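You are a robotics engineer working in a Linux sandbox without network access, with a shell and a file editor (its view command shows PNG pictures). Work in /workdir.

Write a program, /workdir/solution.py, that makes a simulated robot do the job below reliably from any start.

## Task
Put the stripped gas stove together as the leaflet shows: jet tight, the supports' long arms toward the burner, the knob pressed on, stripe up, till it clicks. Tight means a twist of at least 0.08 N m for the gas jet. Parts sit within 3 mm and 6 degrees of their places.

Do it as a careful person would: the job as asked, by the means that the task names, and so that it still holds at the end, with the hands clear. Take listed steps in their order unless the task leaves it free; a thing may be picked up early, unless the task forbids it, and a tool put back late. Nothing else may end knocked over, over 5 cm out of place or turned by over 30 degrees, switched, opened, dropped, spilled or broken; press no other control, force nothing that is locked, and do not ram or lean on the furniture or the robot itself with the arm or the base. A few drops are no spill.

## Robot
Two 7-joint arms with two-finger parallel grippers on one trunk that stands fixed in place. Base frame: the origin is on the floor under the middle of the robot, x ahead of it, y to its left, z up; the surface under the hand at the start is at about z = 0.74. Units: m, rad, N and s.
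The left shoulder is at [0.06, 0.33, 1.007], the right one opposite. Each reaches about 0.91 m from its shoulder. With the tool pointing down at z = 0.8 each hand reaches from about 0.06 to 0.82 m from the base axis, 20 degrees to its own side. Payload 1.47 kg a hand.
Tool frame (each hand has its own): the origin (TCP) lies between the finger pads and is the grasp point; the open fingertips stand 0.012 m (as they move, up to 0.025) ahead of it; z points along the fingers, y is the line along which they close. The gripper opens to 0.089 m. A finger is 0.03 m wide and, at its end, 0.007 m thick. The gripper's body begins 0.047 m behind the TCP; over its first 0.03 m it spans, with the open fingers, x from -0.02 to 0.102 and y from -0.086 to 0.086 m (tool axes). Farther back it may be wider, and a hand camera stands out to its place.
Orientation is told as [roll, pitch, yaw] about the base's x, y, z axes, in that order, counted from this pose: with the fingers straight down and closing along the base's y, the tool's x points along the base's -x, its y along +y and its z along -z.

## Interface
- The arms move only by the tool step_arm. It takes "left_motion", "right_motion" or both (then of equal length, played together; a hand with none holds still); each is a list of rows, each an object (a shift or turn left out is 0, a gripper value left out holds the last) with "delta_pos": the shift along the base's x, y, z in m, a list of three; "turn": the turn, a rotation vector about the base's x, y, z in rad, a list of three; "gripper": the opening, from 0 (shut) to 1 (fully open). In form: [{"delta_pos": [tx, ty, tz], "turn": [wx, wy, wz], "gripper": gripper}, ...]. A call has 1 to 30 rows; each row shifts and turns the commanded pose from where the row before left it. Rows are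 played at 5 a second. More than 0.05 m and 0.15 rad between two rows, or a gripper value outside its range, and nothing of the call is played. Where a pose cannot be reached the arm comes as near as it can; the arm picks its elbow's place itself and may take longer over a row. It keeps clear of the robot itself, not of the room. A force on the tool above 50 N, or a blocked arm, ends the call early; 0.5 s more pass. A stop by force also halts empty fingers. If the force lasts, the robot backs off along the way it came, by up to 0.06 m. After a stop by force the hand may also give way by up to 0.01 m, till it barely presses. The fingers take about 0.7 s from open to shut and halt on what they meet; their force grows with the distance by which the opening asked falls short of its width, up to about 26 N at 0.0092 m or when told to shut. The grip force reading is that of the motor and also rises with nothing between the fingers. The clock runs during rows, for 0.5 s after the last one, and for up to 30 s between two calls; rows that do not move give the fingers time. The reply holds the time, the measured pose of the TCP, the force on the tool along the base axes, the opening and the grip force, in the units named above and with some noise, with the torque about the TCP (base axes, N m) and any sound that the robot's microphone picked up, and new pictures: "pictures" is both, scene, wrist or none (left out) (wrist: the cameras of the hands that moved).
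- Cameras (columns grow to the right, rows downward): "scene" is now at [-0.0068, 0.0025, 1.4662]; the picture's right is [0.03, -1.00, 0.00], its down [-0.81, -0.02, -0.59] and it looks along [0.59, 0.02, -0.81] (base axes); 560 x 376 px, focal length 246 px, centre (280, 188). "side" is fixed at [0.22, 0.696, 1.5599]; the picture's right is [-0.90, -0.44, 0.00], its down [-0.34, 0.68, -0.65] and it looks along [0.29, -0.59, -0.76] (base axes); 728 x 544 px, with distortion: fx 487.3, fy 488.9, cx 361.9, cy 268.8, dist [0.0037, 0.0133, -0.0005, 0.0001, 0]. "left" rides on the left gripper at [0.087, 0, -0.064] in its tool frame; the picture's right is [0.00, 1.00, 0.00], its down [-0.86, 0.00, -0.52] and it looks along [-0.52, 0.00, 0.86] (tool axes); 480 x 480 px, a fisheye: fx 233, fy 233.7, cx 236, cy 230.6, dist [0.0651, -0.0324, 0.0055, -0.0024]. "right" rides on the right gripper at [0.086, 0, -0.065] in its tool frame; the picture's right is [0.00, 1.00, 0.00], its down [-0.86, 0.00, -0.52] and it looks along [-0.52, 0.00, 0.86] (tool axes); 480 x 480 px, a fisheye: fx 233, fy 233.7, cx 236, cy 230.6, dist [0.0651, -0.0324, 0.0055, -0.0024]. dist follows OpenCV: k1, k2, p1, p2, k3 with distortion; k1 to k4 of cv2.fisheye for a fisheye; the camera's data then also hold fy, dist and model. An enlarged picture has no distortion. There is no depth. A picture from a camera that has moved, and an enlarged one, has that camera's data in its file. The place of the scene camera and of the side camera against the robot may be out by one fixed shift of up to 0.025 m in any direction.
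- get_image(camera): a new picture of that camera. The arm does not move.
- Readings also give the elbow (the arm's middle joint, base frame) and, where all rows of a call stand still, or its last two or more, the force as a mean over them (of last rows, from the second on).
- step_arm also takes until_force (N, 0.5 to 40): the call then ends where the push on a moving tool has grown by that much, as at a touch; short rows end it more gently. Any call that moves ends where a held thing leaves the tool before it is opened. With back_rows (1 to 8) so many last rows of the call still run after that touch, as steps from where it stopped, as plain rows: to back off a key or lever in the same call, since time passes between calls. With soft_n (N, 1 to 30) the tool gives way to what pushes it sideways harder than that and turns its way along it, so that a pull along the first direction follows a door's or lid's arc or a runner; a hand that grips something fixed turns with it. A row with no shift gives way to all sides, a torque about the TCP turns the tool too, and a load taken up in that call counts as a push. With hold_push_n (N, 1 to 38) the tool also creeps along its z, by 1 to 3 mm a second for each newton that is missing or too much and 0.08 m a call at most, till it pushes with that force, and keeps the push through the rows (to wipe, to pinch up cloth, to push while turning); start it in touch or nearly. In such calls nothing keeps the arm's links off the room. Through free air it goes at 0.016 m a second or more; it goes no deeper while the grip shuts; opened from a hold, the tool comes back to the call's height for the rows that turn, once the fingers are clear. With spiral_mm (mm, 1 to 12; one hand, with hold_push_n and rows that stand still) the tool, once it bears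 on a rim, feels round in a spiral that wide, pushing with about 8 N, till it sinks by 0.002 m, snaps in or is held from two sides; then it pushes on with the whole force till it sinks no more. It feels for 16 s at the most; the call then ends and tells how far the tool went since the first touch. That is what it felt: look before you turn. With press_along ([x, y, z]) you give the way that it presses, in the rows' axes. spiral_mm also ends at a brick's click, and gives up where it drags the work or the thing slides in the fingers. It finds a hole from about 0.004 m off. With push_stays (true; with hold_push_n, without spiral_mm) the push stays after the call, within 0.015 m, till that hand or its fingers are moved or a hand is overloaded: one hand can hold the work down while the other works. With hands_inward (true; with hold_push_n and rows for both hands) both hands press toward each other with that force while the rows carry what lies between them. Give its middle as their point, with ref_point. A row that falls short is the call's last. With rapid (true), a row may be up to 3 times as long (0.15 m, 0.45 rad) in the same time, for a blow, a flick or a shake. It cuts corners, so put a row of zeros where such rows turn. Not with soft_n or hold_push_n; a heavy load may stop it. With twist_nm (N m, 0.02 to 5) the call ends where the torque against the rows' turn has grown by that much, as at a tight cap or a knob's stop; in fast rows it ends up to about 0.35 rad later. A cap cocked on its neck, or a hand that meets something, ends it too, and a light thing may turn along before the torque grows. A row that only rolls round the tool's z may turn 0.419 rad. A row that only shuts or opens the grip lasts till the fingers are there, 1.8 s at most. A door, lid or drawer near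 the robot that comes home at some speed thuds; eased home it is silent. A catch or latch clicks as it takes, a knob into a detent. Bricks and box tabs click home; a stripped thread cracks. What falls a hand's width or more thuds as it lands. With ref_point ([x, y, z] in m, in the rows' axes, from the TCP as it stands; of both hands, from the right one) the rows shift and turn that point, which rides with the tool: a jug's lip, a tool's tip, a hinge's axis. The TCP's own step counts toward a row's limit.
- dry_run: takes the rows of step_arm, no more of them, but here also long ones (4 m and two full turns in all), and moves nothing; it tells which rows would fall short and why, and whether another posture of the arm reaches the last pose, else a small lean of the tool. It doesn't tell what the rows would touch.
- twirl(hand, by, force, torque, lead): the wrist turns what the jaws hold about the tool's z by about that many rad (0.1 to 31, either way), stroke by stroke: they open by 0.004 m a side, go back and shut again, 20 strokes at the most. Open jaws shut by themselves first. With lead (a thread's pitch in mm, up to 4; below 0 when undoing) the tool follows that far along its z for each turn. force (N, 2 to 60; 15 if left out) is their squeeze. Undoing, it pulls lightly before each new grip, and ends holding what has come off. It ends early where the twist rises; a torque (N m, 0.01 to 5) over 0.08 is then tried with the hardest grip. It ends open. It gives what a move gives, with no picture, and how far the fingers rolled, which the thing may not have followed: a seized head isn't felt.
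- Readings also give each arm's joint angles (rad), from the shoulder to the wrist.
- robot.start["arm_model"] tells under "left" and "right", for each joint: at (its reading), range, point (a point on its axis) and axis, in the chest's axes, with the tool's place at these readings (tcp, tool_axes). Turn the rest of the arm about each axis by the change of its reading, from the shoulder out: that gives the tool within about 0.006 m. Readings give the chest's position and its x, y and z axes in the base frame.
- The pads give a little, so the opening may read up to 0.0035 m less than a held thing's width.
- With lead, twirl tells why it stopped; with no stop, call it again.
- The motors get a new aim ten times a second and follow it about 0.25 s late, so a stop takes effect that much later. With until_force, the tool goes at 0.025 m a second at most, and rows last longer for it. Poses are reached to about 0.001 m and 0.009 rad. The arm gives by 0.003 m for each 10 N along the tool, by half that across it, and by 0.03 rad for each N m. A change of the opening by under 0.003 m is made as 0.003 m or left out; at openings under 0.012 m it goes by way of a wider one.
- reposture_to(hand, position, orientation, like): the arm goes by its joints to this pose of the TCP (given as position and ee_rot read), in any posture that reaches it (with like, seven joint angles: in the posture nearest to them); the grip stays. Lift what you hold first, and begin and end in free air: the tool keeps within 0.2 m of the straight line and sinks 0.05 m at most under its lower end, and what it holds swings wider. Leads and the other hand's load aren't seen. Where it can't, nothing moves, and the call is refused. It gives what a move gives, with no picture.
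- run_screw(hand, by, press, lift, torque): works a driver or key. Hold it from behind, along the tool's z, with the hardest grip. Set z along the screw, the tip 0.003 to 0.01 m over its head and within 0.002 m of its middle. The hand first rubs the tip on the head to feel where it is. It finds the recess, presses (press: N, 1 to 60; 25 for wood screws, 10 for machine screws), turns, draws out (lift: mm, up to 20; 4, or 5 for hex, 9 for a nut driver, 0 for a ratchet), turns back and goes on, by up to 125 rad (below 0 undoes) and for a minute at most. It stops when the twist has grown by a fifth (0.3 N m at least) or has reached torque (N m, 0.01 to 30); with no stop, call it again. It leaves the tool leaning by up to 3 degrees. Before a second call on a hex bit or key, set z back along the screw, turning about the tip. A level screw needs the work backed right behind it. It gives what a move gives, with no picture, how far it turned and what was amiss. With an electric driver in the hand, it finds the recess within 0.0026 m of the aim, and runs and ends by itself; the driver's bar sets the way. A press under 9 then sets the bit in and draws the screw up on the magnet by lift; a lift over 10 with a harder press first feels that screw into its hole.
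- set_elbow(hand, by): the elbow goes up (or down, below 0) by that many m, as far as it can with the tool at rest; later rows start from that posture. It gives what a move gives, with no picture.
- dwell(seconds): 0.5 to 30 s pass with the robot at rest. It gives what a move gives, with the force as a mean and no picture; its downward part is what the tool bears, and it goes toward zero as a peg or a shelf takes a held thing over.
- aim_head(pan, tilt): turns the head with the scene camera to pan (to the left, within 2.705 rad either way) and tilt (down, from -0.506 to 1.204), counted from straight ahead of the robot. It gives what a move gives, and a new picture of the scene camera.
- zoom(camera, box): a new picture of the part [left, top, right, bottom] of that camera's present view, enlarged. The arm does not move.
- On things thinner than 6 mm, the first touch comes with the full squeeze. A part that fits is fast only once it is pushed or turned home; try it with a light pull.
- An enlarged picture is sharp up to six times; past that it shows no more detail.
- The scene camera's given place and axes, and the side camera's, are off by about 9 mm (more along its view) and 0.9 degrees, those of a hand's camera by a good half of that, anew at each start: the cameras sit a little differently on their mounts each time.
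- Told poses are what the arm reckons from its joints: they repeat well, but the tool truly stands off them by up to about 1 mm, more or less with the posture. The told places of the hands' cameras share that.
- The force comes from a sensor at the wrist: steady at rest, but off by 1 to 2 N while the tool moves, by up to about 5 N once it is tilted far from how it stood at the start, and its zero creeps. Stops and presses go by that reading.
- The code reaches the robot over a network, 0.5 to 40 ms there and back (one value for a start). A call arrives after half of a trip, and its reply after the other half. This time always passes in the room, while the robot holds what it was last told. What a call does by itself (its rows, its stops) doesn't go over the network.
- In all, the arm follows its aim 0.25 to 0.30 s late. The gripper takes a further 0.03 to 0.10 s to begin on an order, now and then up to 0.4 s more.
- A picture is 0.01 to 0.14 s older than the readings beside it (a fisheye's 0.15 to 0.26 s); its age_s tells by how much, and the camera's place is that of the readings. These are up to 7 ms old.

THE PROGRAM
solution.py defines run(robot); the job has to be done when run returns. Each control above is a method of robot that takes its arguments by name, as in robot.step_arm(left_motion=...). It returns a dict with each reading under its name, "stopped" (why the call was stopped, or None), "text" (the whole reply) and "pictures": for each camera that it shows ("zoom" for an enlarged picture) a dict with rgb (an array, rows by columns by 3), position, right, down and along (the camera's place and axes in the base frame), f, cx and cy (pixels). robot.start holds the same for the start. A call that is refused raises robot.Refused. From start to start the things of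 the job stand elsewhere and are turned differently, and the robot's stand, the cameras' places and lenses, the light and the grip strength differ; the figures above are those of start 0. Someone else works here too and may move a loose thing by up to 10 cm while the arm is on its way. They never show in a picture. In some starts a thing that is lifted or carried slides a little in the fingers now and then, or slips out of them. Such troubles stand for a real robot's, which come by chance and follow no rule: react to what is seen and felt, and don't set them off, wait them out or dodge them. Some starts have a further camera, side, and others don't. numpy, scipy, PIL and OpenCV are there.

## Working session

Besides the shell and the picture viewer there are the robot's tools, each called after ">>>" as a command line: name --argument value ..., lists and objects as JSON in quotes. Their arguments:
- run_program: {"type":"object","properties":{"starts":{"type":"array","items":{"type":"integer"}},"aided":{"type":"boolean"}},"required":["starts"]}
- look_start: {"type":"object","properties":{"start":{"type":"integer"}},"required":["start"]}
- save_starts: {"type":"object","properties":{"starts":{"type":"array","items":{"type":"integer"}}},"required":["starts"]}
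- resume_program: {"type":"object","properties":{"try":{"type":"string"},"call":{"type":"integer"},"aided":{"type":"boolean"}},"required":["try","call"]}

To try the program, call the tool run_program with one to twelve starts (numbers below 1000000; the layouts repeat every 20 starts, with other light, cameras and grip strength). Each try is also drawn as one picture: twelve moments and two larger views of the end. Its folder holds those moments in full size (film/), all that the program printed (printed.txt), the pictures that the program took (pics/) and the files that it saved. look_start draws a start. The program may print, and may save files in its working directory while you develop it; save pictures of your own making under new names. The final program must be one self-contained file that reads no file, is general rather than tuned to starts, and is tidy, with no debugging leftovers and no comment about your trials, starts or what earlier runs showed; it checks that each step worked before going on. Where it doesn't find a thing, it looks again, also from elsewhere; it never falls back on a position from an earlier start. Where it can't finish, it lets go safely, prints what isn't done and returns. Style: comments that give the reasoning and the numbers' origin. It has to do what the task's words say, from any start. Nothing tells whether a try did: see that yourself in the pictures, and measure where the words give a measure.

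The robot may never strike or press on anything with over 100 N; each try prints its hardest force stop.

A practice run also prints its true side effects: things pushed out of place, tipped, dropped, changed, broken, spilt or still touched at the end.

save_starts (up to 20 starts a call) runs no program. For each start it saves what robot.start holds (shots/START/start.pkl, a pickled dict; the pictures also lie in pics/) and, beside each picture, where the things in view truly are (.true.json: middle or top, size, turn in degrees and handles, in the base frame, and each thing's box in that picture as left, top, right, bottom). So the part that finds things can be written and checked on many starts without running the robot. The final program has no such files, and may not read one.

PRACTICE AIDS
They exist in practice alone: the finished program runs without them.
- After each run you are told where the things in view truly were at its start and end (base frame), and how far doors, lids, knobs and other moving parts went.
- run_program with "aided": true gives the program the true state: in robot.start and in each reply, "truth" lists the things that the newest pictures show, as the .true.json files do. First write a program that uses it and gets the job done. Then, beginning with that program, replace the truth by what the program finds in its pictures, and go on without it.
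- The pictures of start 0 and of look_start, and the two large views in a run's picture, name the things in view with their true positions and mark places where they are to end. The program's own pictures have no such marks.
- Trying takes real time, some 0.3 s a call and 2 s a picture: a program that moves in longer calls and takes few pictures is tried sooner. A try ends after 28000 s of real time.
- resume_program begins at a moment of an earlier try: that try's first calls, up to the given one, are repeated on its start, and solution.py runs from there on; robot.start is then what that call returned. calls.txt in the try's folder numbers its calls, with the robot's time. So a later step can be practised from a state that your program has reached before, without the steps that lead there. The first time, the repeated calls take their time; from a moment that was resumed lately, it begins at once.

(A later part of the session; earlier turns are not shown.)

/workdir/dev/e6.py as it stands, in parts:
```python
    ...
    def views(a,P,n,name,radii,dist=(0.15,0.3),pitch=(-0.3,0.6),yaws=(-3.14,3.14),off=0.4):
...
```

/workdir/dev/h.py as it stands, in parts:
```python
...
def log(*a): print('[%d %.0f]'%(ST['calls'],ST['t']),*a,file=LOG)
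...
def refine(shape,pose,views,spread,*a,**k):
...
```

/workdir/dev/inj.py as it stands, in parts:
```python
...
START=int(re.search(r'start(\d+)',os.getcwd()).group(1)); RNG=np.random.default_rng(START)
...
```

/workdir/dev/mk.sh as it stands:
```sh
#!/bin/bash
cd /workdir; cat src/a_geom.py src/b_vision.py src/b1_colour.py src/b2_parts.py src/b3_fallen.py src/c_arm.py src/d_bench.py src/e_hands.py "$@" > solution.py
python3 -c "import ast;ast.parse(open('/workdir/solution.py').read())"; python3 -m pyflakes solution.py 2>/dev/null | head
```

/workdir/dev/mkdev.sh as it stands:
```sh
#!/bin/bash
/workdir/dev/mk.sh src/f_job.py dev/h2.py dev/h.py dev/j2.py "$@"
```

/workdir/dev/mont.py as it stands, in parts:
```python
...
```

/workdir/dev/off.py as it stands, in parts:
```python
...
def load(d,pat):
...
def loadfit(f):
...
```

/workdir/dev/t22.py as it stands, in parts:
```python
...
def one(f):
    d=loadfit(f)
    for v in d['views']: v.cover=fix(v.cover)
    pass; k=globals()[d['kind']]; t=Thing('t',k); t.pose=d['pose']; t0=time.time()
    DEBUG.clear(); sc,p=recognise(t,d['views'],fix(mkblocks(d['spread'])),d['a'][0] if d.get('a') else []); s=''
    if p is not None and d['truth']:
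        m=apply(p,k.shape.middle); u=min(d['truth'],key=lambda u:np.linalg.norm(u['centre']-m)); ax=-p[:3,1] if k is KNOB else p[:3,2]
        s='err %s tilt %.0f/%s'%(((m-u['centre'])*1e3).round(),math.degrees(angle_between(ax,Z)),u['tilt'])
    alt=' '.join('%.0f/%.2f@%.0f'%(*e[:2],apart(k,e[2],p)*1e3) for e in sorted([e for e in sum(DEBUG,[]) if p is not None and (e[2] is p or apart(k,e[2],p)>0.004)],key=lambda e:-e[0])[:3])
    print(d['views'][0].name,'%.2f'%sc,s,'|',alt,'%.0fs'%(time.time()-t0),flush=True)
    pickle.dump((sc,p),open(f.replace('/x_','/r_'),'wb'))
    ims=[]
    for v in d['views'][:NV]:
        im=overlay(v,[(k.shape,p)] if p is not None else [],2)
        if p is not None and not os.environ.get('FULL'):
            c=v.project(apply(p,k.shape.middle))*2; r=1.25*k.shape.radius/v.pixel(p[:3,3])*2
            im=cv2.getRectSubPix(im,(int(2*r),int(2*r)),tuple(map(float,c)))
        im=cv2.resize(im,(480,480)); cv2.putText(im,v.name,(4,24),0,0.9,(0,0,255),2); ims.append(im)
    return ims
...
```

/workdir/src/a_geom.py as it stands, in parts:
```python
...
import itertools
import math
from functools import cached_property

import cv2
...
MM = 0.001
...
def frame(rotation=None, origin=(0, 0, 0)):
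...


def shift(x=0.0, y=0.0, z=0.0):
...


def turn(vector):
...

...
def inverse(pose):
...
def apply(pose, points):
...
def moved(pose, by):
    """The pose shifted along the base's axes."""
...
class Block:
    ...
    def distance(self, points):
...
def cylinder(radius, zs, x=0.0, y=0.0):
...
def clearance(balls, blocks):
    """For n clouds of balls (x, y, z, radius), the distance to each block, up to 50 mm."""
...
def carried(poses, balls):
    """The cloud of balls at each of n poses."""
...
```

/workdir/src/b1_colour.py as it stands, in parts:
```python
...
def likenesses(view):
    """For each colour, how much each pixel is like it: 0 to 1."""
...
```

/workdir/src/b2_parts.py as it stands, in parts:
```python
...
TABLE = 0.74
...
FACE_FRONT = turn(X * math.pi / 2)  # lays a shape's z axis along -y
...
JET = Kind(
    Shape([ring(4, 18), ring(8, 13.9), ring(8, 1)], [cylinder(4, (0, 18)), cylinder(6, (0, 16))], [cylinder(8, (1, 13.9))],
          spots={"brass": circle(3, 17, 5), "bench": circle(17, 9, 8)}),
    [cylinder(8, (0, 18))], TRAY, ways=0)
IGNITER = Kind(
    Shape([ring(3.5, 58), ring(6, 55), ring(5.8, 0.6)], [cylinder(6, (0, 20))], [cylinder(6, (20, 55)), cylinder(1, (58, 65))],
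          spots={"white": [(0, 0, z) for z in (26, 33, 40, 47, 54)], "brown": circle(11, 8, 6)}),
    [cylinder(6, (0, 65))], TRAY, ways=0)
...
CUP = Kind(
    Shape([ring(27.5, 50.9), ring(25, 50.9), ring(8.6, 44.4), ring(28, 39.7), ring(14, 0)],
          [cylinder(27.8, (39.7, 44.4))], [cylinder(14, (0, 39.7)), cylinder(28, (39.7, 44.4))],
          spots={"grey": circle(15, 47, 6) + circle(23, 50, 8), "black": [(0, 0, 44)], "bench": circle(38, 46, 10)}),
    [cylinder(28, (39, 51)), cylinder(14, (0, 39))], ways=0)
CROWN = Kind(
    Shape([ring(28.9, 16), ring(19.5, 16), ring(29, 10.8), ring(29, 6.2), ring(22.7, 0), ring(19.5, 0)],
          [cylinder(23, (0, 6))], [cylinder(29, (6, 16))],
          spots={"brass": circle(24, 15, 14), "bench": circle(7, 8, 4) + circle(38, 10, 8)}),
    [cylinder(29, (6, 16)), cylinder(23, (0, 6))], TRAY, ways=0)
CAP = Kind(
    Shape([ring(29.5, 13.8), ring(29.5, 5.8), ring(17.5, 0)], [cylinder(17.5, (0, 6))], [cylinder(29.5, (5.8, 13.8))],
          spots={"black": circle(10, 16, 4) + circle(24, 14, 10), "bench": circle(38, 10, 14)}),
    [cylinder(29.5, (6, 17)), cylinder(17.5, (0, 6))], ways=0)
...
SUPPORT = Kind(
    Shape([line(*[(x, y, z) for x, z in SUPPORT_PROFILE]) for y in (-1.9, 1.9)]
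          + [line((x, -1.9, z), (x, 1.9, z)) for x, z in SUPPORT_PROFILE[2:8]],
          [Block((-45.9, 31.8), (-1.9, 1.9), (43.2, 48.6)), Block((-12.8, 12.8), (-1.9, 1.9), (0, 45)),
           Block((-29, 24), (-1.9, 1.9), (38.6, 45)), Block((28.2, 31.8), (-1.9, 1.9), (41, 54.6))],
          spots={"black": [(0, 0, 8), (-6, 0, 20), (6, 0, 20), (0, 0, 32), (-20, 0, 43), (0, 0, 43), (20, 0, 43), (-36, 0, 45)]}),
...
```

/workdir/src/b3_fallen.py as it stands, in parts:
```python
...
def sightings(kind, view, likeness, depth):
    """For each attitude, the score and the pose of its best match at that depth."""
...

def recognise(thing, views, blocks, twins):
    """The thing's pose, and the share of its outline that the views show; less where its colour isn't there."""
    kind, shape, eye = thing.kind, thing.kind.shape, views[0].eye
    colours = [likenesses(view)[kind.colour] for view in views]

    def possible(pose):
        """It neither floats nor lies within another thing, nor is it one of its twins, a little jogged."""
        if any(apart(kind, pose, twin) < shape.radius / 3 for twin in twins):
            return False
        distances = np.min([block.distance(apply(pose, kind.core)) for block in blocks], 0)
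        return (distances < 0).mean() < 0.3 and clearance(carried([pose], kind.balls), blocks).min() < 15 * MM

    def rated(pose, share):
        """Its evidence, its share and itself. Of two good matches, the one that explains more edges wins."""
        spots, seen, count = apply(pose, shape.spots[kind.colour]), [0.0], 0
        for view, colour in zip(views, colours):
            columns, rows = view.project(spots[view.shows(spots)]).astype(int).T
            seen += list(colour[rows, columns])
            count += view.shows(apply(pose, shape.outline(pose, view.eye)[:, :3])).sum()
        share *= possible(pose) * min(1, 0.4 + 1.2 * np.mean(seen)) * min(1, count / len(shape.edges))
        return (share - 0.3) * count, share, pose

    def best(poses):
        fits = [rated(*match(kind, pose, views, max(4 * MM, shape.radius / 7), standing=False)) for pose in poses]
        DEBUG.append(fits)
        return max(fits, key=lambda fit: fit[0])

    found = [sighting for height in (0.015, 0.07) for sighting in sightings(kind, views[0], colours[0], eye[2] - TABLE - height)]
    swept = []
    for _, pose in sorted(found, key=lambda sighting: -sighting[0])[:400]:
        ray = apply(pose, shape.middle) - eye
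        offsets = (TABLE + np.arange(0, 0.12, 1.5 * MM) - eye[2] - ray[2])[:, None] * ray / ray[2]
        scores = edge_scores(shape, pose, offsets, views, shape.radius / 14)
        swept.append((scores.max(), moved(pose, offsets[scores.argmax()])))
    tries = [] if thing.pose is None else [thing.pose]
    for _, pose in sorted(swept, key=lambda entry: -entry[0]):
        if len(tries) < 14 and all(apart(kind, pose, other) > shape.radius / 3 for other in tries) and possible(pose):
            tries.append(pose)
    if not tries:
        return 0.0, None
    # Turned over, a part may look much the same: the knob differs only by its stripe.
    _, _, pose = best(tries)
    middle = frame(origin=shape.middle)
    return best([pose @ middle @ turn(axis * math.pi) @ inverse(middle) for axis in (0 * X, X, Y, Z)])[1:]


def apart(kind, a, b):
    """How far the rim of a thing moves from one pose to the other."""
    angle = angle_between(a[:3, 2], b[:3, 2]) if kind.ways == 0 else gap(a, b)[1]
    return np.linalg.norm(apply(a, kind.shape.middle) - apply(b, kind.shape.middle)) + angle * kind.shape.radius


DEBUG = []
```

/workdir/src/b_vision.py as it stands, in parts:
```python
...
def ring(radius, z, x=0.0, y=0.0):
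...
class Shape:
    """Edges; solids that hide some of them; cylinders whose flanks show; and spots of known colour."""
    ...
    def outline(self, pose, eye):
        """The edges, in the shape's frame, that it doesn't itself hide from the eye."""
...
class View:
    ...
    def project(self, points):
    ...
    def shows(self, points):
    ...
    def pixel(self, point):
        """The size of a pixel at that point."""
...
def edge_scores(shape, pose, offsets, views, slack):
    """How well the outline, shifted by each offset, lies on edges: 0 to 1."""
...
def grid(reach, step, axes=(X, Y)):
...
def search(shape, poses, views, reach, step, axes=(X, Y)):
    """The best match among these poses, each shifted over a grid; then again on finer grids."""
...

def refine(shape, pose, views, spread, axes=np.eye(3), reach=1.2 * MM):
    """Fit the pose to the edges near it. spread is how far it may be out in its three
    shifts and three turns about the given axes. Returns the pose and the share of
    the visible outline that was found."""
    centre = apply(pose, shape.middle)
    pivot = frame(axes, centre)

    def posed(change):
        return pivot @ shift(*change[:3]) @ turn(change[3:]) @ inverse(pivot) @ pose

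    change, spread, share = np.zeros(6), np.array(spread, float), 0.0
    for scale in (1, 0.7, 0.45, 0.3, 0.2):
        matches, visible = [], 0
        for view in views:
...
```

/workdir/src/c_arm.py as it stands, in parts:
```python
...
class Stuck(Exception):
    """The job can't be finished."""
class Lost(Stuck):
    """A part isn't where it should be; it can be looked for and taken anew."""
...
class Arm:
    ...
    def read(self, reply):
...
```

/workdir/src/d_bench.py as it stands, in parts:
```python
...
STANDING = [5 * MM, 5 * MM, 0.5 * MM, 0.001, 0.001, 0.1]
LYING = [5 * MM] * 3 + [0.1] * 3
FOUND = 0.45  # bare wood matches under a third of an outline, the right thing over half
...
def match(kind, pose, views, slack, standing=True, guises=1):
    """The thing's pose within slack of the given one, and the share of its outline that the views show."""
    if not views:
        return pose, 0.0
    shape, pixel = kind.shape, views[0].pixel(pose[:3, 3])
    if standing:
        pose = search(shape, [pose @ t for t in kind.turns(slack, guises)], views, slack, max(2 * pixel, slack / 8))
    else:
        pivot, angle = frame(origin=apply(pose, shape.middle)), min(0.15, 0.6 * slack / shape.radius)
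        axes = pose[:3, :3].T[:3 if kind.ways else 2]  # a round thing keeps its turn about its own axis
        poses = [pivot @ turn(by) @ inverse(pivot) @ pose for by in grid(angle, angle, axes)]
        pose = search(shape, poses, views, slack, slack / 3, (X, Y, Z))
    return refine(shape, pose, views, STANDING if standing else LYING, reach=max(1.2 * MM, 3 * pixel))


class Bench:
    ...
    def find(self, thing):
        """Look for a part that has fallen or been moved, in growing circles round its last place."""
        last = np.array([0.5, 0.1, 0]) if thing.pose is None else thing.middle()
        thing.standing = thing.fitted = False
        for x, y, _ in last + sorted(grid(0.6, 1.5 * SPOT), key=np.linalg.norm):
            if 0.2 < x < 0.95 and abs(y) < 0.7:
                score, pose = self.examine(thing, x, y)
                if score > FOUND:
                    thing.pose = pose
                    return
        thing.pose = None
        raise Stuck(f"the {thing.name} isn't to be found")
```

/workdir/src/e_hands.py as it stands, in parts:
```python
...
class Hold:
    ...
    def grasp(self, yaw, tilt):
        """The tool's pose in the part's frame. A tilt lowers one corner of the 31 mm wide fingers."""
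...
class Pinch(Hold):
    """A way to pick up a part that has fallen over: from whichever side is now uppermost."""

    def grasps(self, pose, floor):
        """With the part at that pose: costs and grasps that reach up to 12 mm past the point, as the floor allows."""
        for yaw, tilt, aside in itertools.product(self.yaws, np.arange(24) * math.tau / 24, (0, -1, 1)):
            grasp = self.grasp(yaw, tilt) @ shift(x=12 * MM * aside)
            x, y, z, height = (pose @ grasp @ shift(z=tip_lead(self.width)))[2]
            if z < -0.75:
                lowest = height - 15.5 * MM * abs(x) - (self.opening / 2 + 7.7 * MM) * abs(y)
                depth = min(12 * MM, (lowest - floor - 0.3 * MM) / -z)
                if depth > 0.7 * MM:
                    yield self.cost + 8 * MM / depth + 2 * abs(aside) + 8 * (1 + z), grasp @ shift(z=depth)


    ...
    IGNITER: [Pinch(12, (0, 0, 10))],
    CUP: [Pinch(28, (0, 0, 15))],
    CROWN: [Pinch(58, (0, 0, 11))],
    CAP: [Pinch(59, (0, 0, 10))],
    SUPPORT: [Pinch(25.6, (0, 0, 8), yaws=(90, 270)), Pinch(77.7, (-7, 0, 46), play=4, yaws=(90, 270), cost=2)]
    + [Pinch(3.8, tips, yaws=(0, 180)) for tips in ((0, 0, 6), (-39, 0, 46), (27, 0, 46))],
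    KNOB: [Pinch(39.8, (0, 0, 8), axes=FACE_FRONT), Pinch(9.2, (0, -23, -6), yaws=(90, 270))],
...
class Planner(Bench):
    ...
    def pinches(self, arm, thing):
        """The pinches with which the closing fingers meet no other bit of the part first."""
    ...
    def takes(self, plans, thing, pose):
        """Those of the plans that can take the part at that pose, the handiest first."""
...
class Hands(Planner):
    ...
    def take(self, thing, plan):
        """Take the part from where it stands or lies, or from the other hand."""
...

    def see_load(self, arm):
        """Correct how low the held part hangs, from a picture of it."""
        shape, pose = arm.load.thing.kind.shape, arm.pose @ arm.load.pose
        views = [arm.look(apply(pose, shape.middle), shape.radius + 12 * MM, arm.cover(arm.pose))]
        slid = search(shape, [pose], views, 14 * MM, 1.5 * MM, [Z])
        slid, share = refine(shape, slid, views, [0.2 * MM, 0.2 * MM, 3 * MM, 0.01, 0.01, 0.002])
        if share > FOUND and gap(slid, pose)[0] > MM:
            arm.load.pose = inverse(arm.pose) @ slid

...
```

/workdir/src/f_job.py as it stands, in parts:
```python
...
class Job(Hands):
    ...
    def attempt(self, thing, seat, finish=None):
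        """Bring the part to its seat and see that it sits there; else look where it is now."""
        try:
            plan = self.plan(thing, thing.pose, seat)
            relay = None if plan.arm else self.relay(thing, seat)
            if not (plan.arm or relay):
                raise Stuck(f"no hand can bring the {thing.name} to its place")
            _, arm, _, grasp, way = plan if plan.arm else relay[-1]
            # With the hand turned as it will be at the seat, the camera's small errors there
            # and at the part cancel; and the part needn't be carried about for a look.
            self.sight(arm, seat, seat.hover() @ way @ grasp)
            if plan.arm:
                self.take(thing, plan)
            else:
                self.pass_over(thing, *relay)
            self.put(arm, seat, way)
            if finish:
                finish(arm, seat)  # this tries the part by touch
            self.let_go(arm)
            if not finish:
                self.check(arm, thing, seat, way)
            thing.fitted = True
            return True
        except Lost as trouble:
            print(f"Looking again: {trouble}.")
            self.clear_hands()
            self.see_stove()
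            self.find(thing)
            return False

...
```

```bash
cd /workdir && python3 - <<'E'
p='src/b3_fallen.py'; s=open(p).read()
i=s.index('def recognise'); j=s.index('def apart')
s=s[:i]+'''def recognise(thing, views, blocks, twins):
    """The evidence for the thing's likeliest pose, and that pose. Each bit of outline that
    is found counts for it, each that is missing against it: bare wood comes to about zero."""
    kind, shape, eye = thing.kind, thing.kind.shape, views[0].eye
    colours = [likenesses(view)[kind.colour] for view in views]
    middle = frame(origin=shape.middle)

    def possible(pose):
        """It neither floats nor lies within another thing (but for a spigot in its socket), nor is it a twin."""
        distances = np.min([block.distance(apply(pose, kind.core)) for block in blocks], 0)
        return ((distances < 0).mean() < 0.6 and clearance(carried([pose], kind.balls), blocks).min() < 15 * MM
                and all(apart(kind, pose, twin) > shape.radius / 3 for twin in twins))

    def fitted(pose):
        pose, share = match(kind, pose, views, max(4 * MM, shape.radius / 7), standing=False)
        spots, colouring, count = apply(pose, shape.spots[kind.colour]), [0.0], 0
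        for view, colour in zip(views, colours):
            columns, rows = view.project(spots[view.shows(spots)]).astype(int).T
            colouring += list(colour[rows, columns])
            count += view.shows(apply(pose, shape.outline(pose, view.eye)[:, :3])).sum()
        share *= possible(pose) * min(1, 0.6 + 0.8 * np.mean(colouring))  # glare may bleach its colour
        DEBUG.append([((share - 0.3) * count / len(shape.edges),share,pose)])
        return (share - 0.3) * count / len(shape.edges), pose

    def swept(pose, way):
        """The best match along that line, between the table and 120 mm above it."""
        offsets = (TABLE + np.arange(0, 0.12, 1.5 * MM) - (pose @ middle)[2, 3])[:, None] * way / way[2]
        scores = edge_scores(shape, pose, offsets, views, shape.radius / 14)
        return scores.max(), moved(pose, offsets[scores.argmax()])

    first = operator.itemgetter(0)
    found = [sighting for height in (0.015, 0.07) for sighting in sightings(kind, views[0], colours[0], eye[2] - TABLE - height)]
    found = [swept(pose, (pose @ middle)[:3, 3] - eye) for _, pose in sorted(found, key=first)[-400:]]
    # Often it has only been jogged, or has dropped straight down.
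    tries = [] if thing.pose is None else [thing.pose, swept(thing.pose, Z)[1]]
    for _, pose in sorted(found, key=first, reverse=True):
        if len(tries) < 14 and all(apart(kind, pose, other) > shape.radius / 3 for other in tries) and possible(pose):
            tries.append(pose)
    if not tries:
        return 0.0, None
    # Turned over, a part may look much the same: the knob differs only by its stripe.
    _, pose = max(map(fitted, tries), key=first)
    return max((fitted(pose @ middle @ turn(axis * math.pi) @ inverse(middle)) for axis in (0 * X, X, Y, Z)), key=first)


'''+s[j:]
open(p,'w').write(s)
p='src/a_geom.py'; s=open(p).read()
s=s.replace('import math\n','import math\nimport operator\n')
open(p,'w').write(s)
p='dev/t22.py'; s=open(p).read()
s=s.replace("'%.0f/%.2f@%.0f'","'%.2f/%.2f@%.0f'")
open(p,'w').write(s)
E
export OMP_NUM_THREADS=1 && timeout 570 python3 dev/t22.py 'runs/028*/x_*' 'runs/025*/x_*' 'runs/027*/x_079*' 'runs/026*/x_01[567]*'
```

```text
010_027_JET 1.59 err [ 0. -1.  0.] tilt 2/0 | 1.59/0.82@0 1.40/0.86@41 1.36/0.85@41 10s
010_044_CUP 0.65 err [-2.  0.  2.] tilt 70/70 | 0.65/0.53@0 0.44/0.46@10 0.16/0.41@61 15s
011_023_JET 1.91 err [ 0. -1. -0.] tilt 0/0 | 1.91/0.92@0 1.61/0.95@41 1.59/0.95@41 10s
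011_030_IGNITER 2.44 err [-1. -1. -3.] tilt 1/0 | 2.44/0.81@0 1.93/0.84@95 1.86/0.82@95 10s
011_047_CROWN 0.67 err [0. 0. 0.] tilt 1/0 | 0.68/0.73@8 0.67/0.74@0 0.67/0.73@7 16s
011_051_CROWN 0.63 err [ 0. -0.  1.] tilt 1/0 | 0.63/0.71@0 0.60/0.68@5 0.56/0.66@7 16s
t12_031_PAN 1.54 err [1. 0. 1.] tilt 0/0 | 1.54/0.83@0 1.36/0.76@230 1.36/0.76@460 62s
011_060_CAP 0.88 err [-0.  0. -1.] tilt 1/0 | 0.88/0.89@0 0.67/0.57@101 0.67/0.57@101 12s
011_061_CAP 0.06 err [-52. -97. -53.] tilt 113/0 | 0.07/0.47@6 0.06/0.45@0 0.02/0.34@99 10s
011_062_CAP 0.29 err [-83. -83. -48.] tilt 101/0 | 0.29/0.59@0 0.23/0.72@106 0.23/0.72@106 12s
200_021_KNOB 0.92 err [ 1. -0. -1.] tilt 90/90 | 0.92/0.69@0 0.89/0.73@77 0.89/0.73@78 25s
200_024_SUPPORT 0.64 err [ 1. -1.  0.] tilt 4/5 | 0.64/0.79@0 0.53/0.72@7 0.40/0.63@153 25s
200_028_CAP 0.89 err [1. 0. 2.] tilt 175/165 | 0.89/0.70@5 0.89/0.70@0 0.79/0.88@94 12s
200_031_CUP 1.04 err [ 0.  0. -0.] tilt 85/85 | 1.04/0.68@0 0.90/0.63@5 0.77/0.58@5 16s
200_034_CROWN 0.52 err [-0. -0. -1.] tilt 90/90 | 0.52/0.56@0 0.27/0.44@7 0.21/0.41@95 16s
200_037_IGNITER 1.61 err [-3. -2. -2.] tilt 90/90 | 1.61/0.67@0 1.56/0.64@93 1.52/0.63@93 10s
200_040_JET 1.35 err [-1. -0. -1.] tilt 1/0 | 1.35/0.74@0 1.15/0.67@4 1.01/0.71@37 10s
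200_043_SUPPORT 0.13 err [  1. -65.  92.] tilt 124/90 | 0.13/0.36@0 0.10/0.34@164 0.08/0.34@190 27s
200_046_SUPPORT 1.00 err [ 2.  0. -0.] tilt 90/90 | 1.15/0.87@6 1.00/0.91@0 0.52/0.85@15 28s
211_015_CROWN 0.12 err [ 297. -517.   49.] tilt 98/0 | 0.16/0.42@5 0.12/0.39@0 0.09/0.39@20 14s
211_016_CROWN 0.05 err [ 322. -753.   -2.] tilt 98/0 | 0.05/0.37@0 -0.07/0.21@10 -0.09/0.19@7 16s
211_079_COVER 1.51 err [ 2. -0.  5.] tilt 2/2 | 1.51/0.88@0 1.51/0.88@420 1.21/0.75@433 40s
211_017_CROWN 0.08 err [  45. -518.   40.] tilt 97/0 | 0.20/0.46@99 0.12/0.38@5 0.08/0.36@0 15s
```

```bash
cd /workdir && export OMP_NUM_THREADS=1 && SC=1 NV=3 COLS=3 timeout 570 python3 dev/t22.py 'runs/025*/x_037*' && python3 - <<'E'
import pickle,cv2,numpy as np
exec(open('/workdir/dev/off.py').read())
d=loadfit('/workdir/runs/025_start200/x_037_IGNITER.pkl'); sc,p=pickle.load(open('/workdir/runs/025_start200/r_037_IGNITER.pkl','rb'))
ims=[]
for v in d['views']:
    c=v.project(apply(p,IGNITER.shape.middle)); r=1.25*IGNITER.shape.radius/v.pixel(p[:3,3])
    ims.append(cv2.resize(cv2.getRectSubPix(v.rgb[...,::-1].copy(),(int(2*r),int(2*r)),tuple(map(float,c))),(480,480),interpolation=cv2.INTER_CUBIC))
cv2.imwrite('/workdir/view/m.png',np.vstack([cv2.imread('/workdir/view/m.png'),np.hstack(ims)]))
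E
```

```text
200_037_IGNITER 1.61 err [-3. -2. -2.] tilt 90/90 | 1.61/0.67@0 1.56/0.64@93 1.52/0.63@93 10s
```

View /workdir/view/m.png

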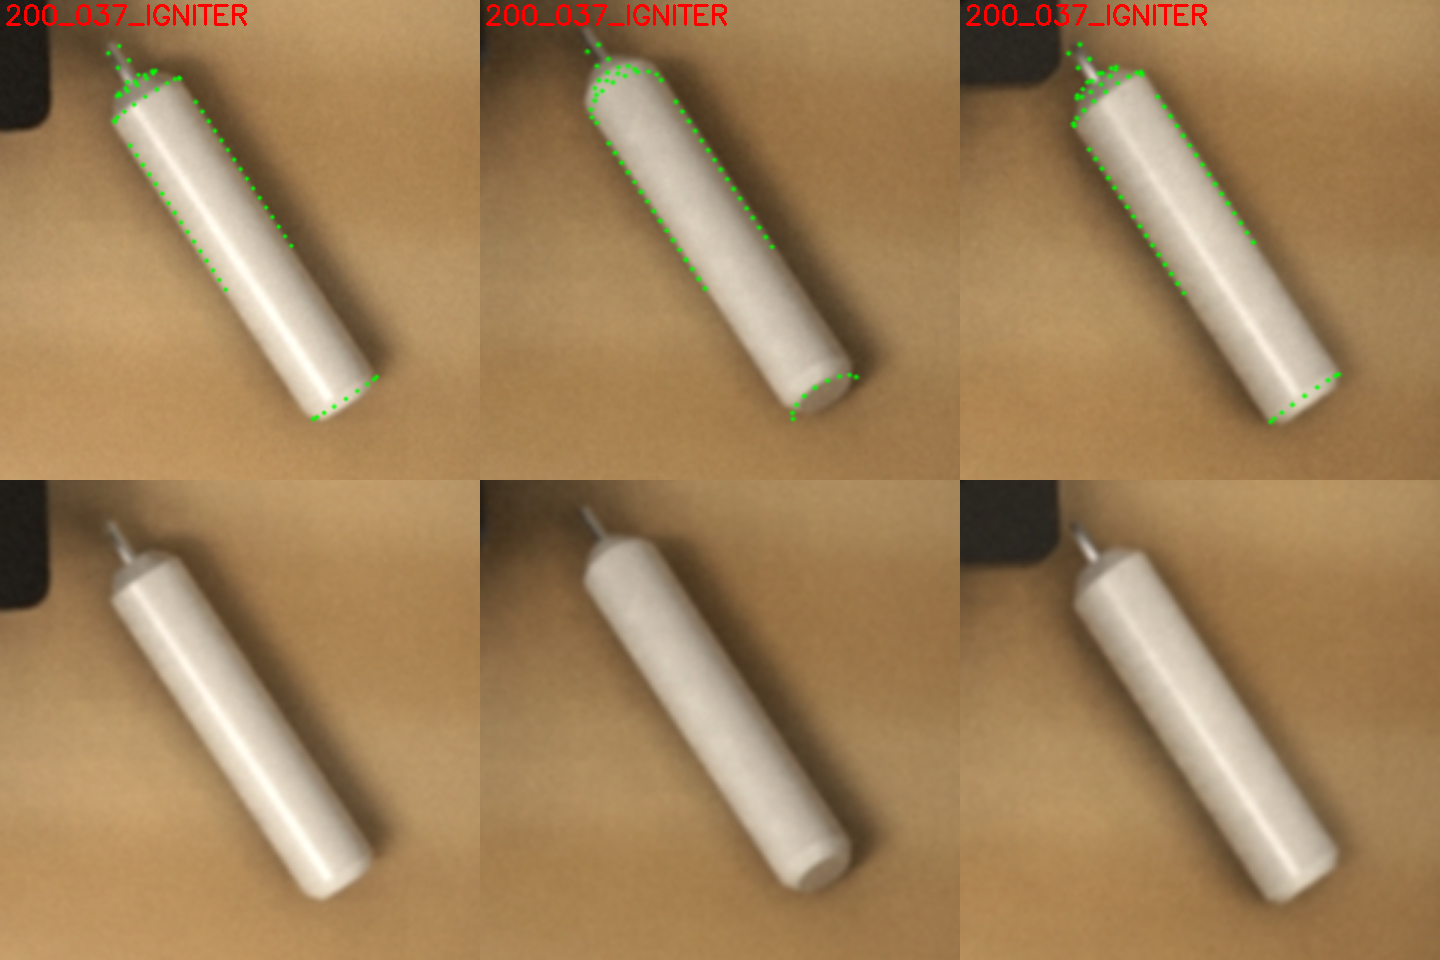

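```bash
cd /workdir && python3 - <<'E'
p='src/b2_parts.py'; s=open(p).read()
s=s.replace('''    Shape([ring(3.5, 58), ring(6, 55), ring(5.8, 0.6)], [cylinder(6, (0, 20))], [cylinder(6, (20, 55)), cylinder(1, (58, 65))],
''','''    Shape([ring(3.5, 58), ring(6, 55), ring(4, 0)], [cylinder(6, (2.5, 20)), cylinder(4, (0, 58))],
          [cylinder(6, (20, 55)), cylinder(0.8, (58, 61.5)), cylinder(0.8, (61.5, 65))],  # only the wire tells its ends apart
''')
open(p,'w').write(s)
p='src/b3_fallen.py'; s=open(p).read()
s=s.replace('''    _, pose = max(map(fitted, tries), key=first)
    return max((fitted(pose @ middle @ turn(axis * math.pi) @ inverse(middle)) for axis in (0 * X, X, Y, Z)), key=first)
''','''    best = max(map(fitted, tries), key=first)
    return max([best] + [fitted(best[1] @ middle @ turn(axis * math.pi) @ inverse(middle)) for axis in (0 * X, X, Y, Z)], key=first)
''')
open(p,'w').write(s)
p='src/d_bench.py'; s=open(p).read()
s=s.replace('''                if score > FOUND:
                    thing.pose = pose
''','''                if score > 0.4:  # chance matches on the stove's own edges stay under 0.3
                    thing.pose = pose
''')
open(p,'w').write(s)
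E
cat > dev/t26.py <<'E'
"refit saved fits with the present shapes"
import sys
exec(open('/workdir/dev/off.py').read())
for f in [f for a in sys.argv[1:] for f in sorted(glob.glob(a))]:
    d=loadfit(f); k=globals()[d['kind']]
    p,sh=refine(k.shape,d['pose'],d['views'],d['spread'],reach=max(1.2*MM,3*d['views'][0].pixel(d['pose'][:3,3])))
    old=[l for l in open(os.path.dirname(f)+'/log.txt') if ' fit '+os.path.basename(f)[2:-4] in l][0].split()[4]
    if float(old)>0.3: print(d['views'][0].name,old,'->','%.2f'%sh,(p[:3,3]-d['pose'][:3,3])*1e3)
E
export OMP_NUM_THREADS=1 && timeout 570 python3 dev/t22.py 'runs/025*/x_037*' 'runs/028*/x_*IGN*'; python3 dev/t26.py 'runs/028*/f_*IGN*'
```

```text
200_037_IGNITER 2.32 err [-3. -3. -2.] tilt 88/90 | 2.32/0.74@0 1.73/0.65@9 1.60/0.60@94 10s
011_030_IGNITER 2.79 err [-1. -1. -3.] tilt 1/0 | 2.79/0.83@0 1.90/0.66@5 1.81/0.77@93 11s
010_010_IGNITER 0.82 -> 0.89 [ 0.01 -0.01  0.  ]
010_031_IGNITER 0.76 -> 0.79 [ 0.04 -0.01  0.05]
010_032_IGNITER 0.69 -> 0.78 [-0.59 -0.18 -0.4 ]
010_033_IGNITER 0.81 -> 0.76 [-0.02 -0.01 -0.08]
010_034_IGNITER 0.82 -> 0.77 [-0.03  0.08  0.01]
t12_008_IGNITER 0.84 -> 0.88 [ 0.01  0.01 -0.02]
t12_024_IGNITER 0.81 -> 0.87 [ 0.02 -0.    0.02]
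t12_025_IGNITER 0.68 -> 0.78 [-0.01 -0.01 -0.  ]
t12_026_IGNITER 0.86 -> 0.83 [-0.01  0.01 -0.03]
t12_027_IGNITER 0.86 -> 0.84 [-0.03  0.03  0.03]
t13_010_IGNITER 0.89 -> 0.85 [-0.    0.02  0.02]
t13_023_IGNITER 0.74 -> 0.74 [ 0.02 -0.01  0.07]
t13_024_IGNITER 0.75 -> 0.79 [-0.1  -0.05 -0.09]
t13_025_IGNITER 0.84 -> 0.79 [ 0.02 -0.02  0.1 ]
t13_026_IGNITER 0.84 -> 0.82 [-0.05  0.02  0.02]
011_006_IGNITER 0.65 -> 0.70 [-0.    0.01 -0.01]
011_027_IGNITER 0.83 -> 0.90 [-0.   -0.    0.03]
011_028_IGNITER 0.63 -> 0.64 [-0.19 -0.08 -0.17]
011_032_IGNITER 0.90 -> 0.90 [ 0.05  0.03 -0.02]
011_033_IGNITER 0.81 -> 0.79 [-0.02 -0.02 -0.05]
011_034_IGNITER 0.80 -> 0.78 [ 0.05  0.05 -0.06]
```

```bash
cd /workdir && cat > dev/low.sh <<'E'
#!/bin/bash
for d in "$@"; do awk -v d=${d##*start} '/scores/{f=1; print d,$0} f&&$3=="fit"&&$5<'${T:-0.6}'{print d,$0}' $d/log.txt | cut -c1-200; done
E
chmod +x dev/low.sh; dev/low.sh runs/028*; grep -h "result" runs/028_start1[23]/log.txt | cut -c10-80; grep -h "lean\|heard" runs/028_start12/log.txt | cut -c1-120
```

```text
1010 [78 78] scores {'stove': 0.85, 'leaflet': 0.82, 'drip pan': 0.81, 'cover': 0.76, 'rack': 0.76, 'knob': 0.69, 'crown': 0.78, 'cup': 0.85, 'cap': 0.92, 'igniter': 0.75, 'jet': 0.94, 'support': 0.0}
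12 [75 77] scores {'stove': 0.88, 'leaflet': 0.68, 'drip pan': 0.81, 'cover': 0.81, 'rack': 0.81, 'knob': 0.7, 'crown': 0.75, 'cup': 0.85, 'cap': 0.91, 'igniter': 0.77, 'jet': 0.89, 'support': 0.0}
12 [176 316]  fit 029_PAN 0.09 (659.6 518.1 740.3 | -0.0 -0.0 -5.9) d [0.62 0.08 0.  ] T [0.579, 0.526, 0.754] y-6.0 t0 z0.74
13 [75 81] scores {'stove': 0.84, 'leaflet': 0.87, 'drip pan': 0.87, 'cover': 0.9, 'rack': 0.88, 'knob': 0.76, 'crown': 0.7, 'cup': 0.85, 'cap': 0.84, 'igniter': 0.86, 'jet': 0.95, 'support': 0.0}
2011 [87 94] scores {'stove': 0.89, 'leaflet': 0.73, 'drip pan': 0.83, 'cover': 0.91, 'rack': 0.85, 'knob': 0.69, 'crown': 0.64, 'cup': 0.85, 'cap': 0.84, 'igniter': 0.55, 'jet': 0.94, 'support': 0.0}
2011 [97 110]  fit 020_STOVE 0.09 (430.6 268.8 740.0 | 0.0 0.0 -87.3) d [0.66 0.52 0.02] T [0.381, 0.243, 0.779] y-83.0 t0 z0.74
2011 [108 120]  fit 021_STOVE 0.16 (430.5 257.1 740.1 | -0.0 -0.0 -92.1) d [-1.94  1.46  0.08] T [0.381, 0.243, 0.779] y-83.0 t0 z0.74
2011 [352 582]  fit 045_CUP 0.38 (383.3 266.0 767.9 | 0.0 0.1 54.7) d [-0.44 -0.08  0.26] T [0.384, 0.264, 0.796] y-70.0 t0 z0.77
2011 [383 633]  fit 048_CUP 0.57 (384.4 265.3 769.2 | 0.0 0.0 50.4) d [0.09 0.17 0.18] T [0.384, 0.264, 0.796] y-70.0 t0 z0.77
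   result jet (0.5 0.1 1.8 | -0.2 -0.2 -158.7)
   result igniter (0.1 0.4 -0.5 | -0.0 -0.0 150.0)
   result drip pan (-0.2 0.5 0.6 | 0.0 0.0 -0.1)
   result cup (-0.1 -0.2 -0.7 | -0.0 0.0 -152.6)
   result crown (-0.1 0.1 0.5 | -0.0 -0.0 -75.5)
   result cap (-0.3 -0.1 0.4 | 0.0 -0.0 139.2)
   result support (0.0 0.0 0.6 | -0.0 -0.0 -0.1)
   result support (0.1 -0.3 -0.6 | 0.0 -0.0 -0.2)
   result support (0.6 0.5 -0.2 | 0.0 -0.0 -0.2)
   result support (-0.1 -0.1 -0.1 | -0.0 -0.0 -0.3)
   result cover (0.1 -0.2 -0.0 | 0.0 0.0 -179.9)
]   result knob (0.7 -1.1 0.6 | -0.2 -0.1 -0.1)
   result jet (0.0 -0.4 0.9 | -0.7 -0.7 15.8)
   result igniter (0.5 0.6 0.3 | -0.0 -0.0 76.6)
   result drip pan (-0.5 0.5 0.4 | 0.1 -0.0 -0.1)
   result cup (0.2 0.3 -0.0 | 0.0 0.0 136.8)
   result crown (0.1 0.3 0.4 | -0.0 0.0 -104.5)
   result cap (-0.1 0.1 0.3 | 0.0 0.0 150.0)
   result support (-1.1 -0.4 -0.2 | 0.0 0.0 -0.2)
   result support (0.5 -0.6 0.2 | -0.0 0.0 0.0)
   result support (0.3 0.4 0.7 | -0.0 0.0 -0.1)
   result support (-0.1 0.3 0.7 | 0.0 -0.0 0.1)
   result cover (0.2 0.2 0.1 | 0.0 0.0 -179.9)
   result knob (0.7 -1.2 0.7 | 0.4 0.0 0.1)
[617 983]   lean right [ -0.  -0. -30.] [383.5  88.4 844.6] F [-3.  -5.1 15.5]
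[619 984]   lean right [ -0.  -0. -30.] [383.4  88.4 844.6] F [-4.4 -5.  21.2]
[621 986]   lean right [ -0.  -0. -30.] [383.3  88.4 844.6] F [-2.6 -3.3 22.7]
[623 988]   lean right [ -0.  -0. -30.] [383.2  88.4 844.5] F [-2.5 -2.7 26.4]
[625 990]   lean right [ -0.  -0. -30.] [383.2  88.4 844.5] F [-1.2 -2.4 27.5]
[627 992]   lean left [  0.11 -10.     0.  ] [386.3 328.  800. ] F [-0.2  6.   0. ]
[629 993]   lean left [  0.15 -14.     0.  ] [386.2 327.8 800. ] F [-0.1 14.4  0.1]
[631 995]   lean left [  0.19 -18.     0.  ] [386.2 327.6 799.9] F [-0.9 16.8  0.8]
[632 996] step_arm {} | heard: snap
[633 997]   lean left [  0.24 -22.     0.  ] [386.3 326.7 800.1] F [ 0.1 17.6  0.6]
[635 999]   lean left [-0.04  4.   -0.  ] [386.4 326.8 800.1] F [ 1.3  0.6 -0.9]
[637 1001]   lean left [-0.04  4.   -0.  ] [386.4 326.9 800.1] F [-0.1 -3.  -0.3]
[639 1002]   lean left [0. 0. 0.] [386.4 326.9 800.1] F [-0.2 -2.9 -0.1]
[641 1004]   lean left [0. 0. 0.] [386.4 326.9 800.1] F [ 0.9  0.2 -0.7]
[643 1006]   lean right [0. 0. 0.] [382.9  87.8 844.6] F [ 3.   4.4 13.3]
[645 1008]   lean right [0. 0. 0.] [382.5  87.3 844.7] F [1.7 2.5 8.3]
[647 1010]   lean right [0. 0. 0.] [382.2  86.8 844.7] F [0.8 0.6 6.1]
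[649 1011]   lean right [0. 0. 0.] [381.9  86.  844.8] F [0.6 1.3 3.3]
```

```bash
cd /workdir && grep "fit 04[345]_CUP\|result cup" runs/028_start2011/log.txt | cut -c1-150; python3 dev/mont.py view/m.png 4 0.75 0 runs/028_start2011/o_04[345]_CUP* runs/028_start2011/o_048_CUP*
```

```text
[344 566]  fit 043_CUP 0.91 (383.7 263.6 767.7 | 0.0 0.1 52.8) d [ 0.52 -0.09 -0.82] T [0.384, 0.264, 0.796] y-70.0 t0 z0.77
[344 566]  fit 044_CUP 0.93 (383.6 263.2 767.5 | -0.2 0.4 53.4) d [-0.08 -0.37 -0.2 ] T [0.384, 0.264, 0.796] y-70.0 t0 z0.77
[344 566]   result cup (0.6 0.4 -0.8 | -0.0 0.0 135.5)
[352 582]  fit 045_CUP 0.38 (383.3 266.0 767.9 | 0.0 0.1 54.7) d [-0.44 -0.08  0.26] T [0.384, 0.264, 0.796] y-70.0 t0 z0.77
```

View /workdir/view/m.png

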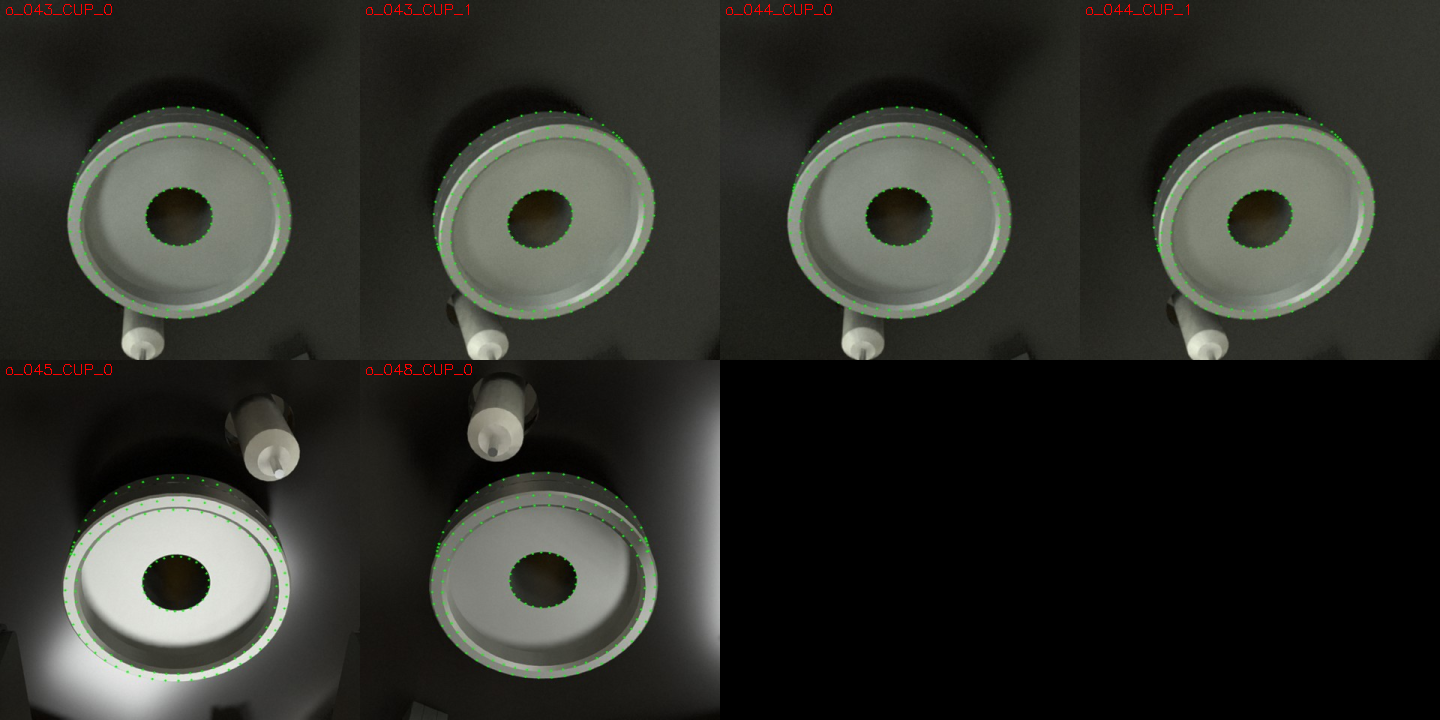

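```bash
cd /workdir && grep "mount\|fit 0[34].*\|seated\|result" runs/028_start2011/log.txt | sed -n '1,2p;14,36p' | cut -c1-150
```

```text
[11 13] mount share 0.95
[24 26] mount share 0.94
[286 484]   seated drip pan (-0.0 0.0 0.5 | -0.0 -0.2 0.1)
[298 492]  fit 038_PAN 0.80 (384.0 265.0 793.2 | -0.0 0.0 -82.8) d [ 0.02 -0.03  0.32] T [0.384, 0.265, 0.807] y-83.0 t0 z0.793
[298 492]  fit 039_PAN 0.80 (384.0 265.0 793.2 | -0.0 -0.0 -82.8) d [0.01 0.   0.01] T [0.384, 0.265, 0.807] y-83.0 t0 z0.793
[298 492]   result drip pan (0.0 0.0 0.3 | 0.0 0.0 0.1)
[308 512]  fit 040_PAN 0.75 (383.2 264.2 791.5 | -0.0 0.0 -82.7) d [ 0.44 -0.85 -1.69] T [0.384, 0.265, 0.807] y-83.0 t0 z0.793
[318 523]  fit 041_CUP 0.86 (546.9 -239.8 739.4 | 0.0 0.0 6.7) d [ 0.   -0.03 -0.5 ] T [0.548, -0.24, 0.766] y-116.0 t0 z0.74
[322 528]  fit 042_CUP 0.86 (547.1 -239.6 739.0 | -0.0 0.0 10.6) d [ 0.22  0.19 -0.44] T [0.548, -0.24, 0.766] y-116.0 t0 z0.74
[333 556]   seated cup (-0.3 0.3 0.5 | -0.0 -0.3 134.8)
[344 566]  fit 043_CUP 0.91 (383.7 263.6 767.7 | 0.0 0.1 52.8) d [ 0.52 -0.09 -0.82] T [0.384, 0.264, 0.796] y-70.0 t0 z0.77
[344 566]  fit 044_CUP 0.93 (383.6 263.2 767.5 | -0.2 0.4 53.4) d [-0.08 -0.37 -0.2 ] T [0.384, 0.264, 0.796] y-70.0 t0 z0.77
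[344 566]   result cup (0.6 0.4 -0.8 | -0.0 0.0 135.5)
[352 582]  fit 045_CUP 0.38 (383.3 266.0 767.9 | 0.0 0.1 54.7) d [-0.44 -0.08  0.26] T [0.384, 0.264, 0.796] y-70.0 t0 z0.77
[365 593]  fit 046_PAN 0.88 (384.3 264.7 792.8 | -0.0 0.0 -82.9) d [-0.53  0.15  1.31] T [0.384, 0.265, 0.807] y-83.0 t0 z0.793
[383 633]  fit 048_CUP 0.57 (384.4 265.3 769.2 | 0.0 0.0 50.4) d [0.09 0.17 0.18] T [0.384, 0.264, 0.796] y-70.0 t0 z0.77
[393 644]  fit 049_CROWN 0.69 (263.6 630.6 748.1 | -0.1 -0.1 53.1) d [ 0.1 -0.5  0.5] T [0.263, 0.63, 0.756] y-88.0 t0 z0.748
[456 750]   seated crown (0.1 0.0 0.6 | 0.3 0.1 -120.1)
[466 758]   result crown (0.2 0.2 0.6 | 0.0 0.0 -120.9)
```

```bash
cd /workdir && python3 - <<'E'
p='src/d_bench.py'; s=open(p).read()
s=s.replace('''    if standing:
        pose = search(shape, [pose @ t for t in kind.turns(slack, guises)], views, slack, max(2 * pixel, slack / 8))
    else:
        pivot, angle = frame(origin=apply(pose, shape.middle)), min(0.15, 0.6 * slack / shape.radius)
        axes = pose[:3, :3].T[:3 if kind.ways else 2]  # a round thing keeps its turn about its own axis
        poses = [pivot @ turn(by) @ inverse(pivot) @ pose for by in grid(angle, angle, axes)]
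        pose = search(shape, poses, views, slack, slack / 3, (X, Y, Z))
    return refine(shape, pose, views, STANDING if standing else LYING, reach=max(1.2 * MM, 3 * pixel))
''','''    reach = max(1.2 * MM, 3 * pixel)
    if not standing:
        pivot, angle = frame(origin=apply(pose, shape.middle)), min(0.15, 0.6 * slack / shape.radius)
        axes = pose[:3, :3].T[:3 if kind.ways else 2]  # a round thing keeps its turn about its own axis
        poses = [pivot @ turn(by) @ inverse(pivot) @ pose for by in grid(angle, angle, axes)]
        return refine(shape, search(shape, poses, views, slack, slack / 3, (X, Y, Z)), views, LYING, reach)
    fits, turns = [], kind.turns(slack, guises)
    for lift in (0, -1.5 * MM, 1.5 * MM):  # each arm errs by up to 1 mm, which shows from close by
        found = search(shape, [moved(pose, Z * lift) @ t for t in turns], views, slack, max(2 * pixel, slack / 8))
        found, share = refine(shape, found, views, STANDING, reach)
        fits.append((share - 0.1 * (lift != 0), found, share))
        if share > 0.65 or slack > 12 * MM:
            break
    return max(fits, key=operator.itemgetter(0))[1:]
''')
open(p,'w').write(s)

p='src/b_vision.py'; s=open(p).read()
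s=s.replace('def refine(shape, pose, views, spread, axes=np.eye(3), reach=1.2 * MM):','def refine(shape, pose, views, spread, reach=1.2 * MM):')
s=s.replace('''    """Fit the pose to the edges near it. spread is how far it may be out in its three
    shifts and three turns about the given axes. Returns the pose and the share of
    the visible outline that was found."""''','''    """Fit the pose to the edges within reach of it. spread is how far it may be out in its three
    shifts and three turns. Returns the pose and the share of the visible outline that was found."""''')
s=s.replace('pivot = frame(axes, centre)','pivot = frame(origin=centre)')
open(p,'w').write(s)

p='src/e_hands.py'; s=open(p).read()
s=s.replace('''    """A way to pick up a part that has fallen over: from whichever side is now uppermost."""

''','''    """A way to pick up a part that has fallen over: from whichever side is now uppermost.
    It may also go for a point that lies short by so many mm of the one given: a disc's edge."""

    def __init__(self, width, tips, short=0, **options):
        super().__init__(width, tips, play=4, **options)
        self.short = short * MM

''')
s=s.replace("grasp = self.grasp(yaw, tilt) @ shift(x=12 * MM * aside)","grasp = self.grasp(yaw, tilt) @ shift(12 * MM * aside, 0, -self.short)")
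s=s.replace('''    CUP: [Pinch(28, (0, 0, 15))],
    CROWN: [Pinch(58, (0, 0, 11))],
    CAP: [Pinch(59, (0, 0, 10))],
    SUPPORT: [Pinch(25.6, (0, 0, 8), yaws=(90, 270)), Pinch(77.7, (-7, 0, 46), play=4, yaws=(90, 270), cost=2)]
''','''    CUP: [Pinch(28, (0, 0, 15)), Pinch(11.2, (0, 45.3, 0), 26, yaws=(0, 180), cost=4, axes=FACE_FRONT)],
    CROWN: [Pinch(58, (0, 0, 11)), Pinch(16, (0, 8, 0), 23, yaws=(0, 180), cost=4, axes=FACE_FRONT)],
    CAP: [Pinch(59, (0, 0, 10))],
    SUPPORT: [Pinch(25.6, (0, 0, 8), yaws=(90, 270)), Pinch(77.7, (-7, 0, 46), yaws=(90, 270), cost=2),
              Pinch(48.6, (0, 24.3, 0), yaws=(0, 180), cost=1, axes=FACE_FRONT)]
''')
s=s.replace('''    def see_load(self, arm):''','''    def pick_up(self, thing):
        """Take a part in whatever way it can be taken, if there is one."""
        plans = self.takes([plan for arm in self.arms.values() for plan in self.pinches(arm, thing)], thing, thing.pose)
        if plans:
            self.take(thing, plans[0])

    def see_load(self, arm):''')
open(p,'w').write(s)

p='src/f_job.py'; s=open(p).read()
s=s.replace('''                raise Stuck(f"no hand can bring the {thing.name} to its place")
''','''                self.pick_up(thing)  # it is then set down in the open
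                raise Lost(f"no hand can bring the {thing.name} from there to its place")
''')
open(p,'w').write(s)

p='dev/inj.py'; s=open(p).read()
s+='''
if START>=5000:
    _steps=Job.steps
    Job.steps=lambda self:[s for s in _steps(self) if s[0] not in('jet',)+(('cover','knob') if START<6000 else ())]
if START>=1000:
    _att2=Job.attempt
    def att2(self,thing,seat,finish=None):
        thing.n=getattr(thing,'n',0)+1
        if thing.n>4:
            log('GIVE UP',thing.name)
            if thing.kind in(SUPPORT,JET,IGNITER,CAP): return True
            raise Stuck('gave up')
        return _att2(self,thing,seat,finish)
    Job.attempt=att2
'''
open(p,'w').write(s)
E
ONLY="cup cro sup" OMP_NUM_THREADS=1 timeout 550 python3 dev/t23.py 2 3 2>&1 | sort -s -k1,1n; dev/mkdev.sh dev/inj.py
```

```text
2 cup side [ 593. -163.] room 27 r28/1>56/1 z101 10s
2 cup top [ 605. -198.] room 19 r28/0>56/0 z190 8s
2 crown top [384. 479.] room 50 l58/4>58/1 z190 6s
2 crown edge [376. 505.] room 50 l58/1>58/1 z183 11s
2 sup0 a [438. 123.] room -4 NONE pinch[0, 0] puts[28, 12] 2s
2 sup0 b [ 380. -149.] room 4 r26/12>4/0 z57 3s
2 sup3 a [532.  49.] room -4 NONE pinch[0, 0] puts[28, 4] 2s
2 sup3 b [524.  -4.] room -4 r49/33>78/10 z92 3s
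3 cup side [ 638. -315.] room 42 direct r30/72 1s
3 cup top [ 730. -343.] room 50 r28/0>56/0 z190 6s
3 crown top [479. 366.] room 29 l58/4>58/1 z190 6s
3 crown edge [397. 419.] room 50 direct l30/16 1s
3 sup0 a [ 500. -188.] room 12 r78/12>4/0 z50 4s
3 sup0 b [ 516. -169.] room 13 r78/12>4/0 z44 4s
3 sup3 a [532.  55.] room -4 NONE pinch[0, 0] puts[28, 16] 2s
3 sup3 b [ 603. -128.] room -4 NONE pinch[0, 0] puts[28, 16] 2s
```

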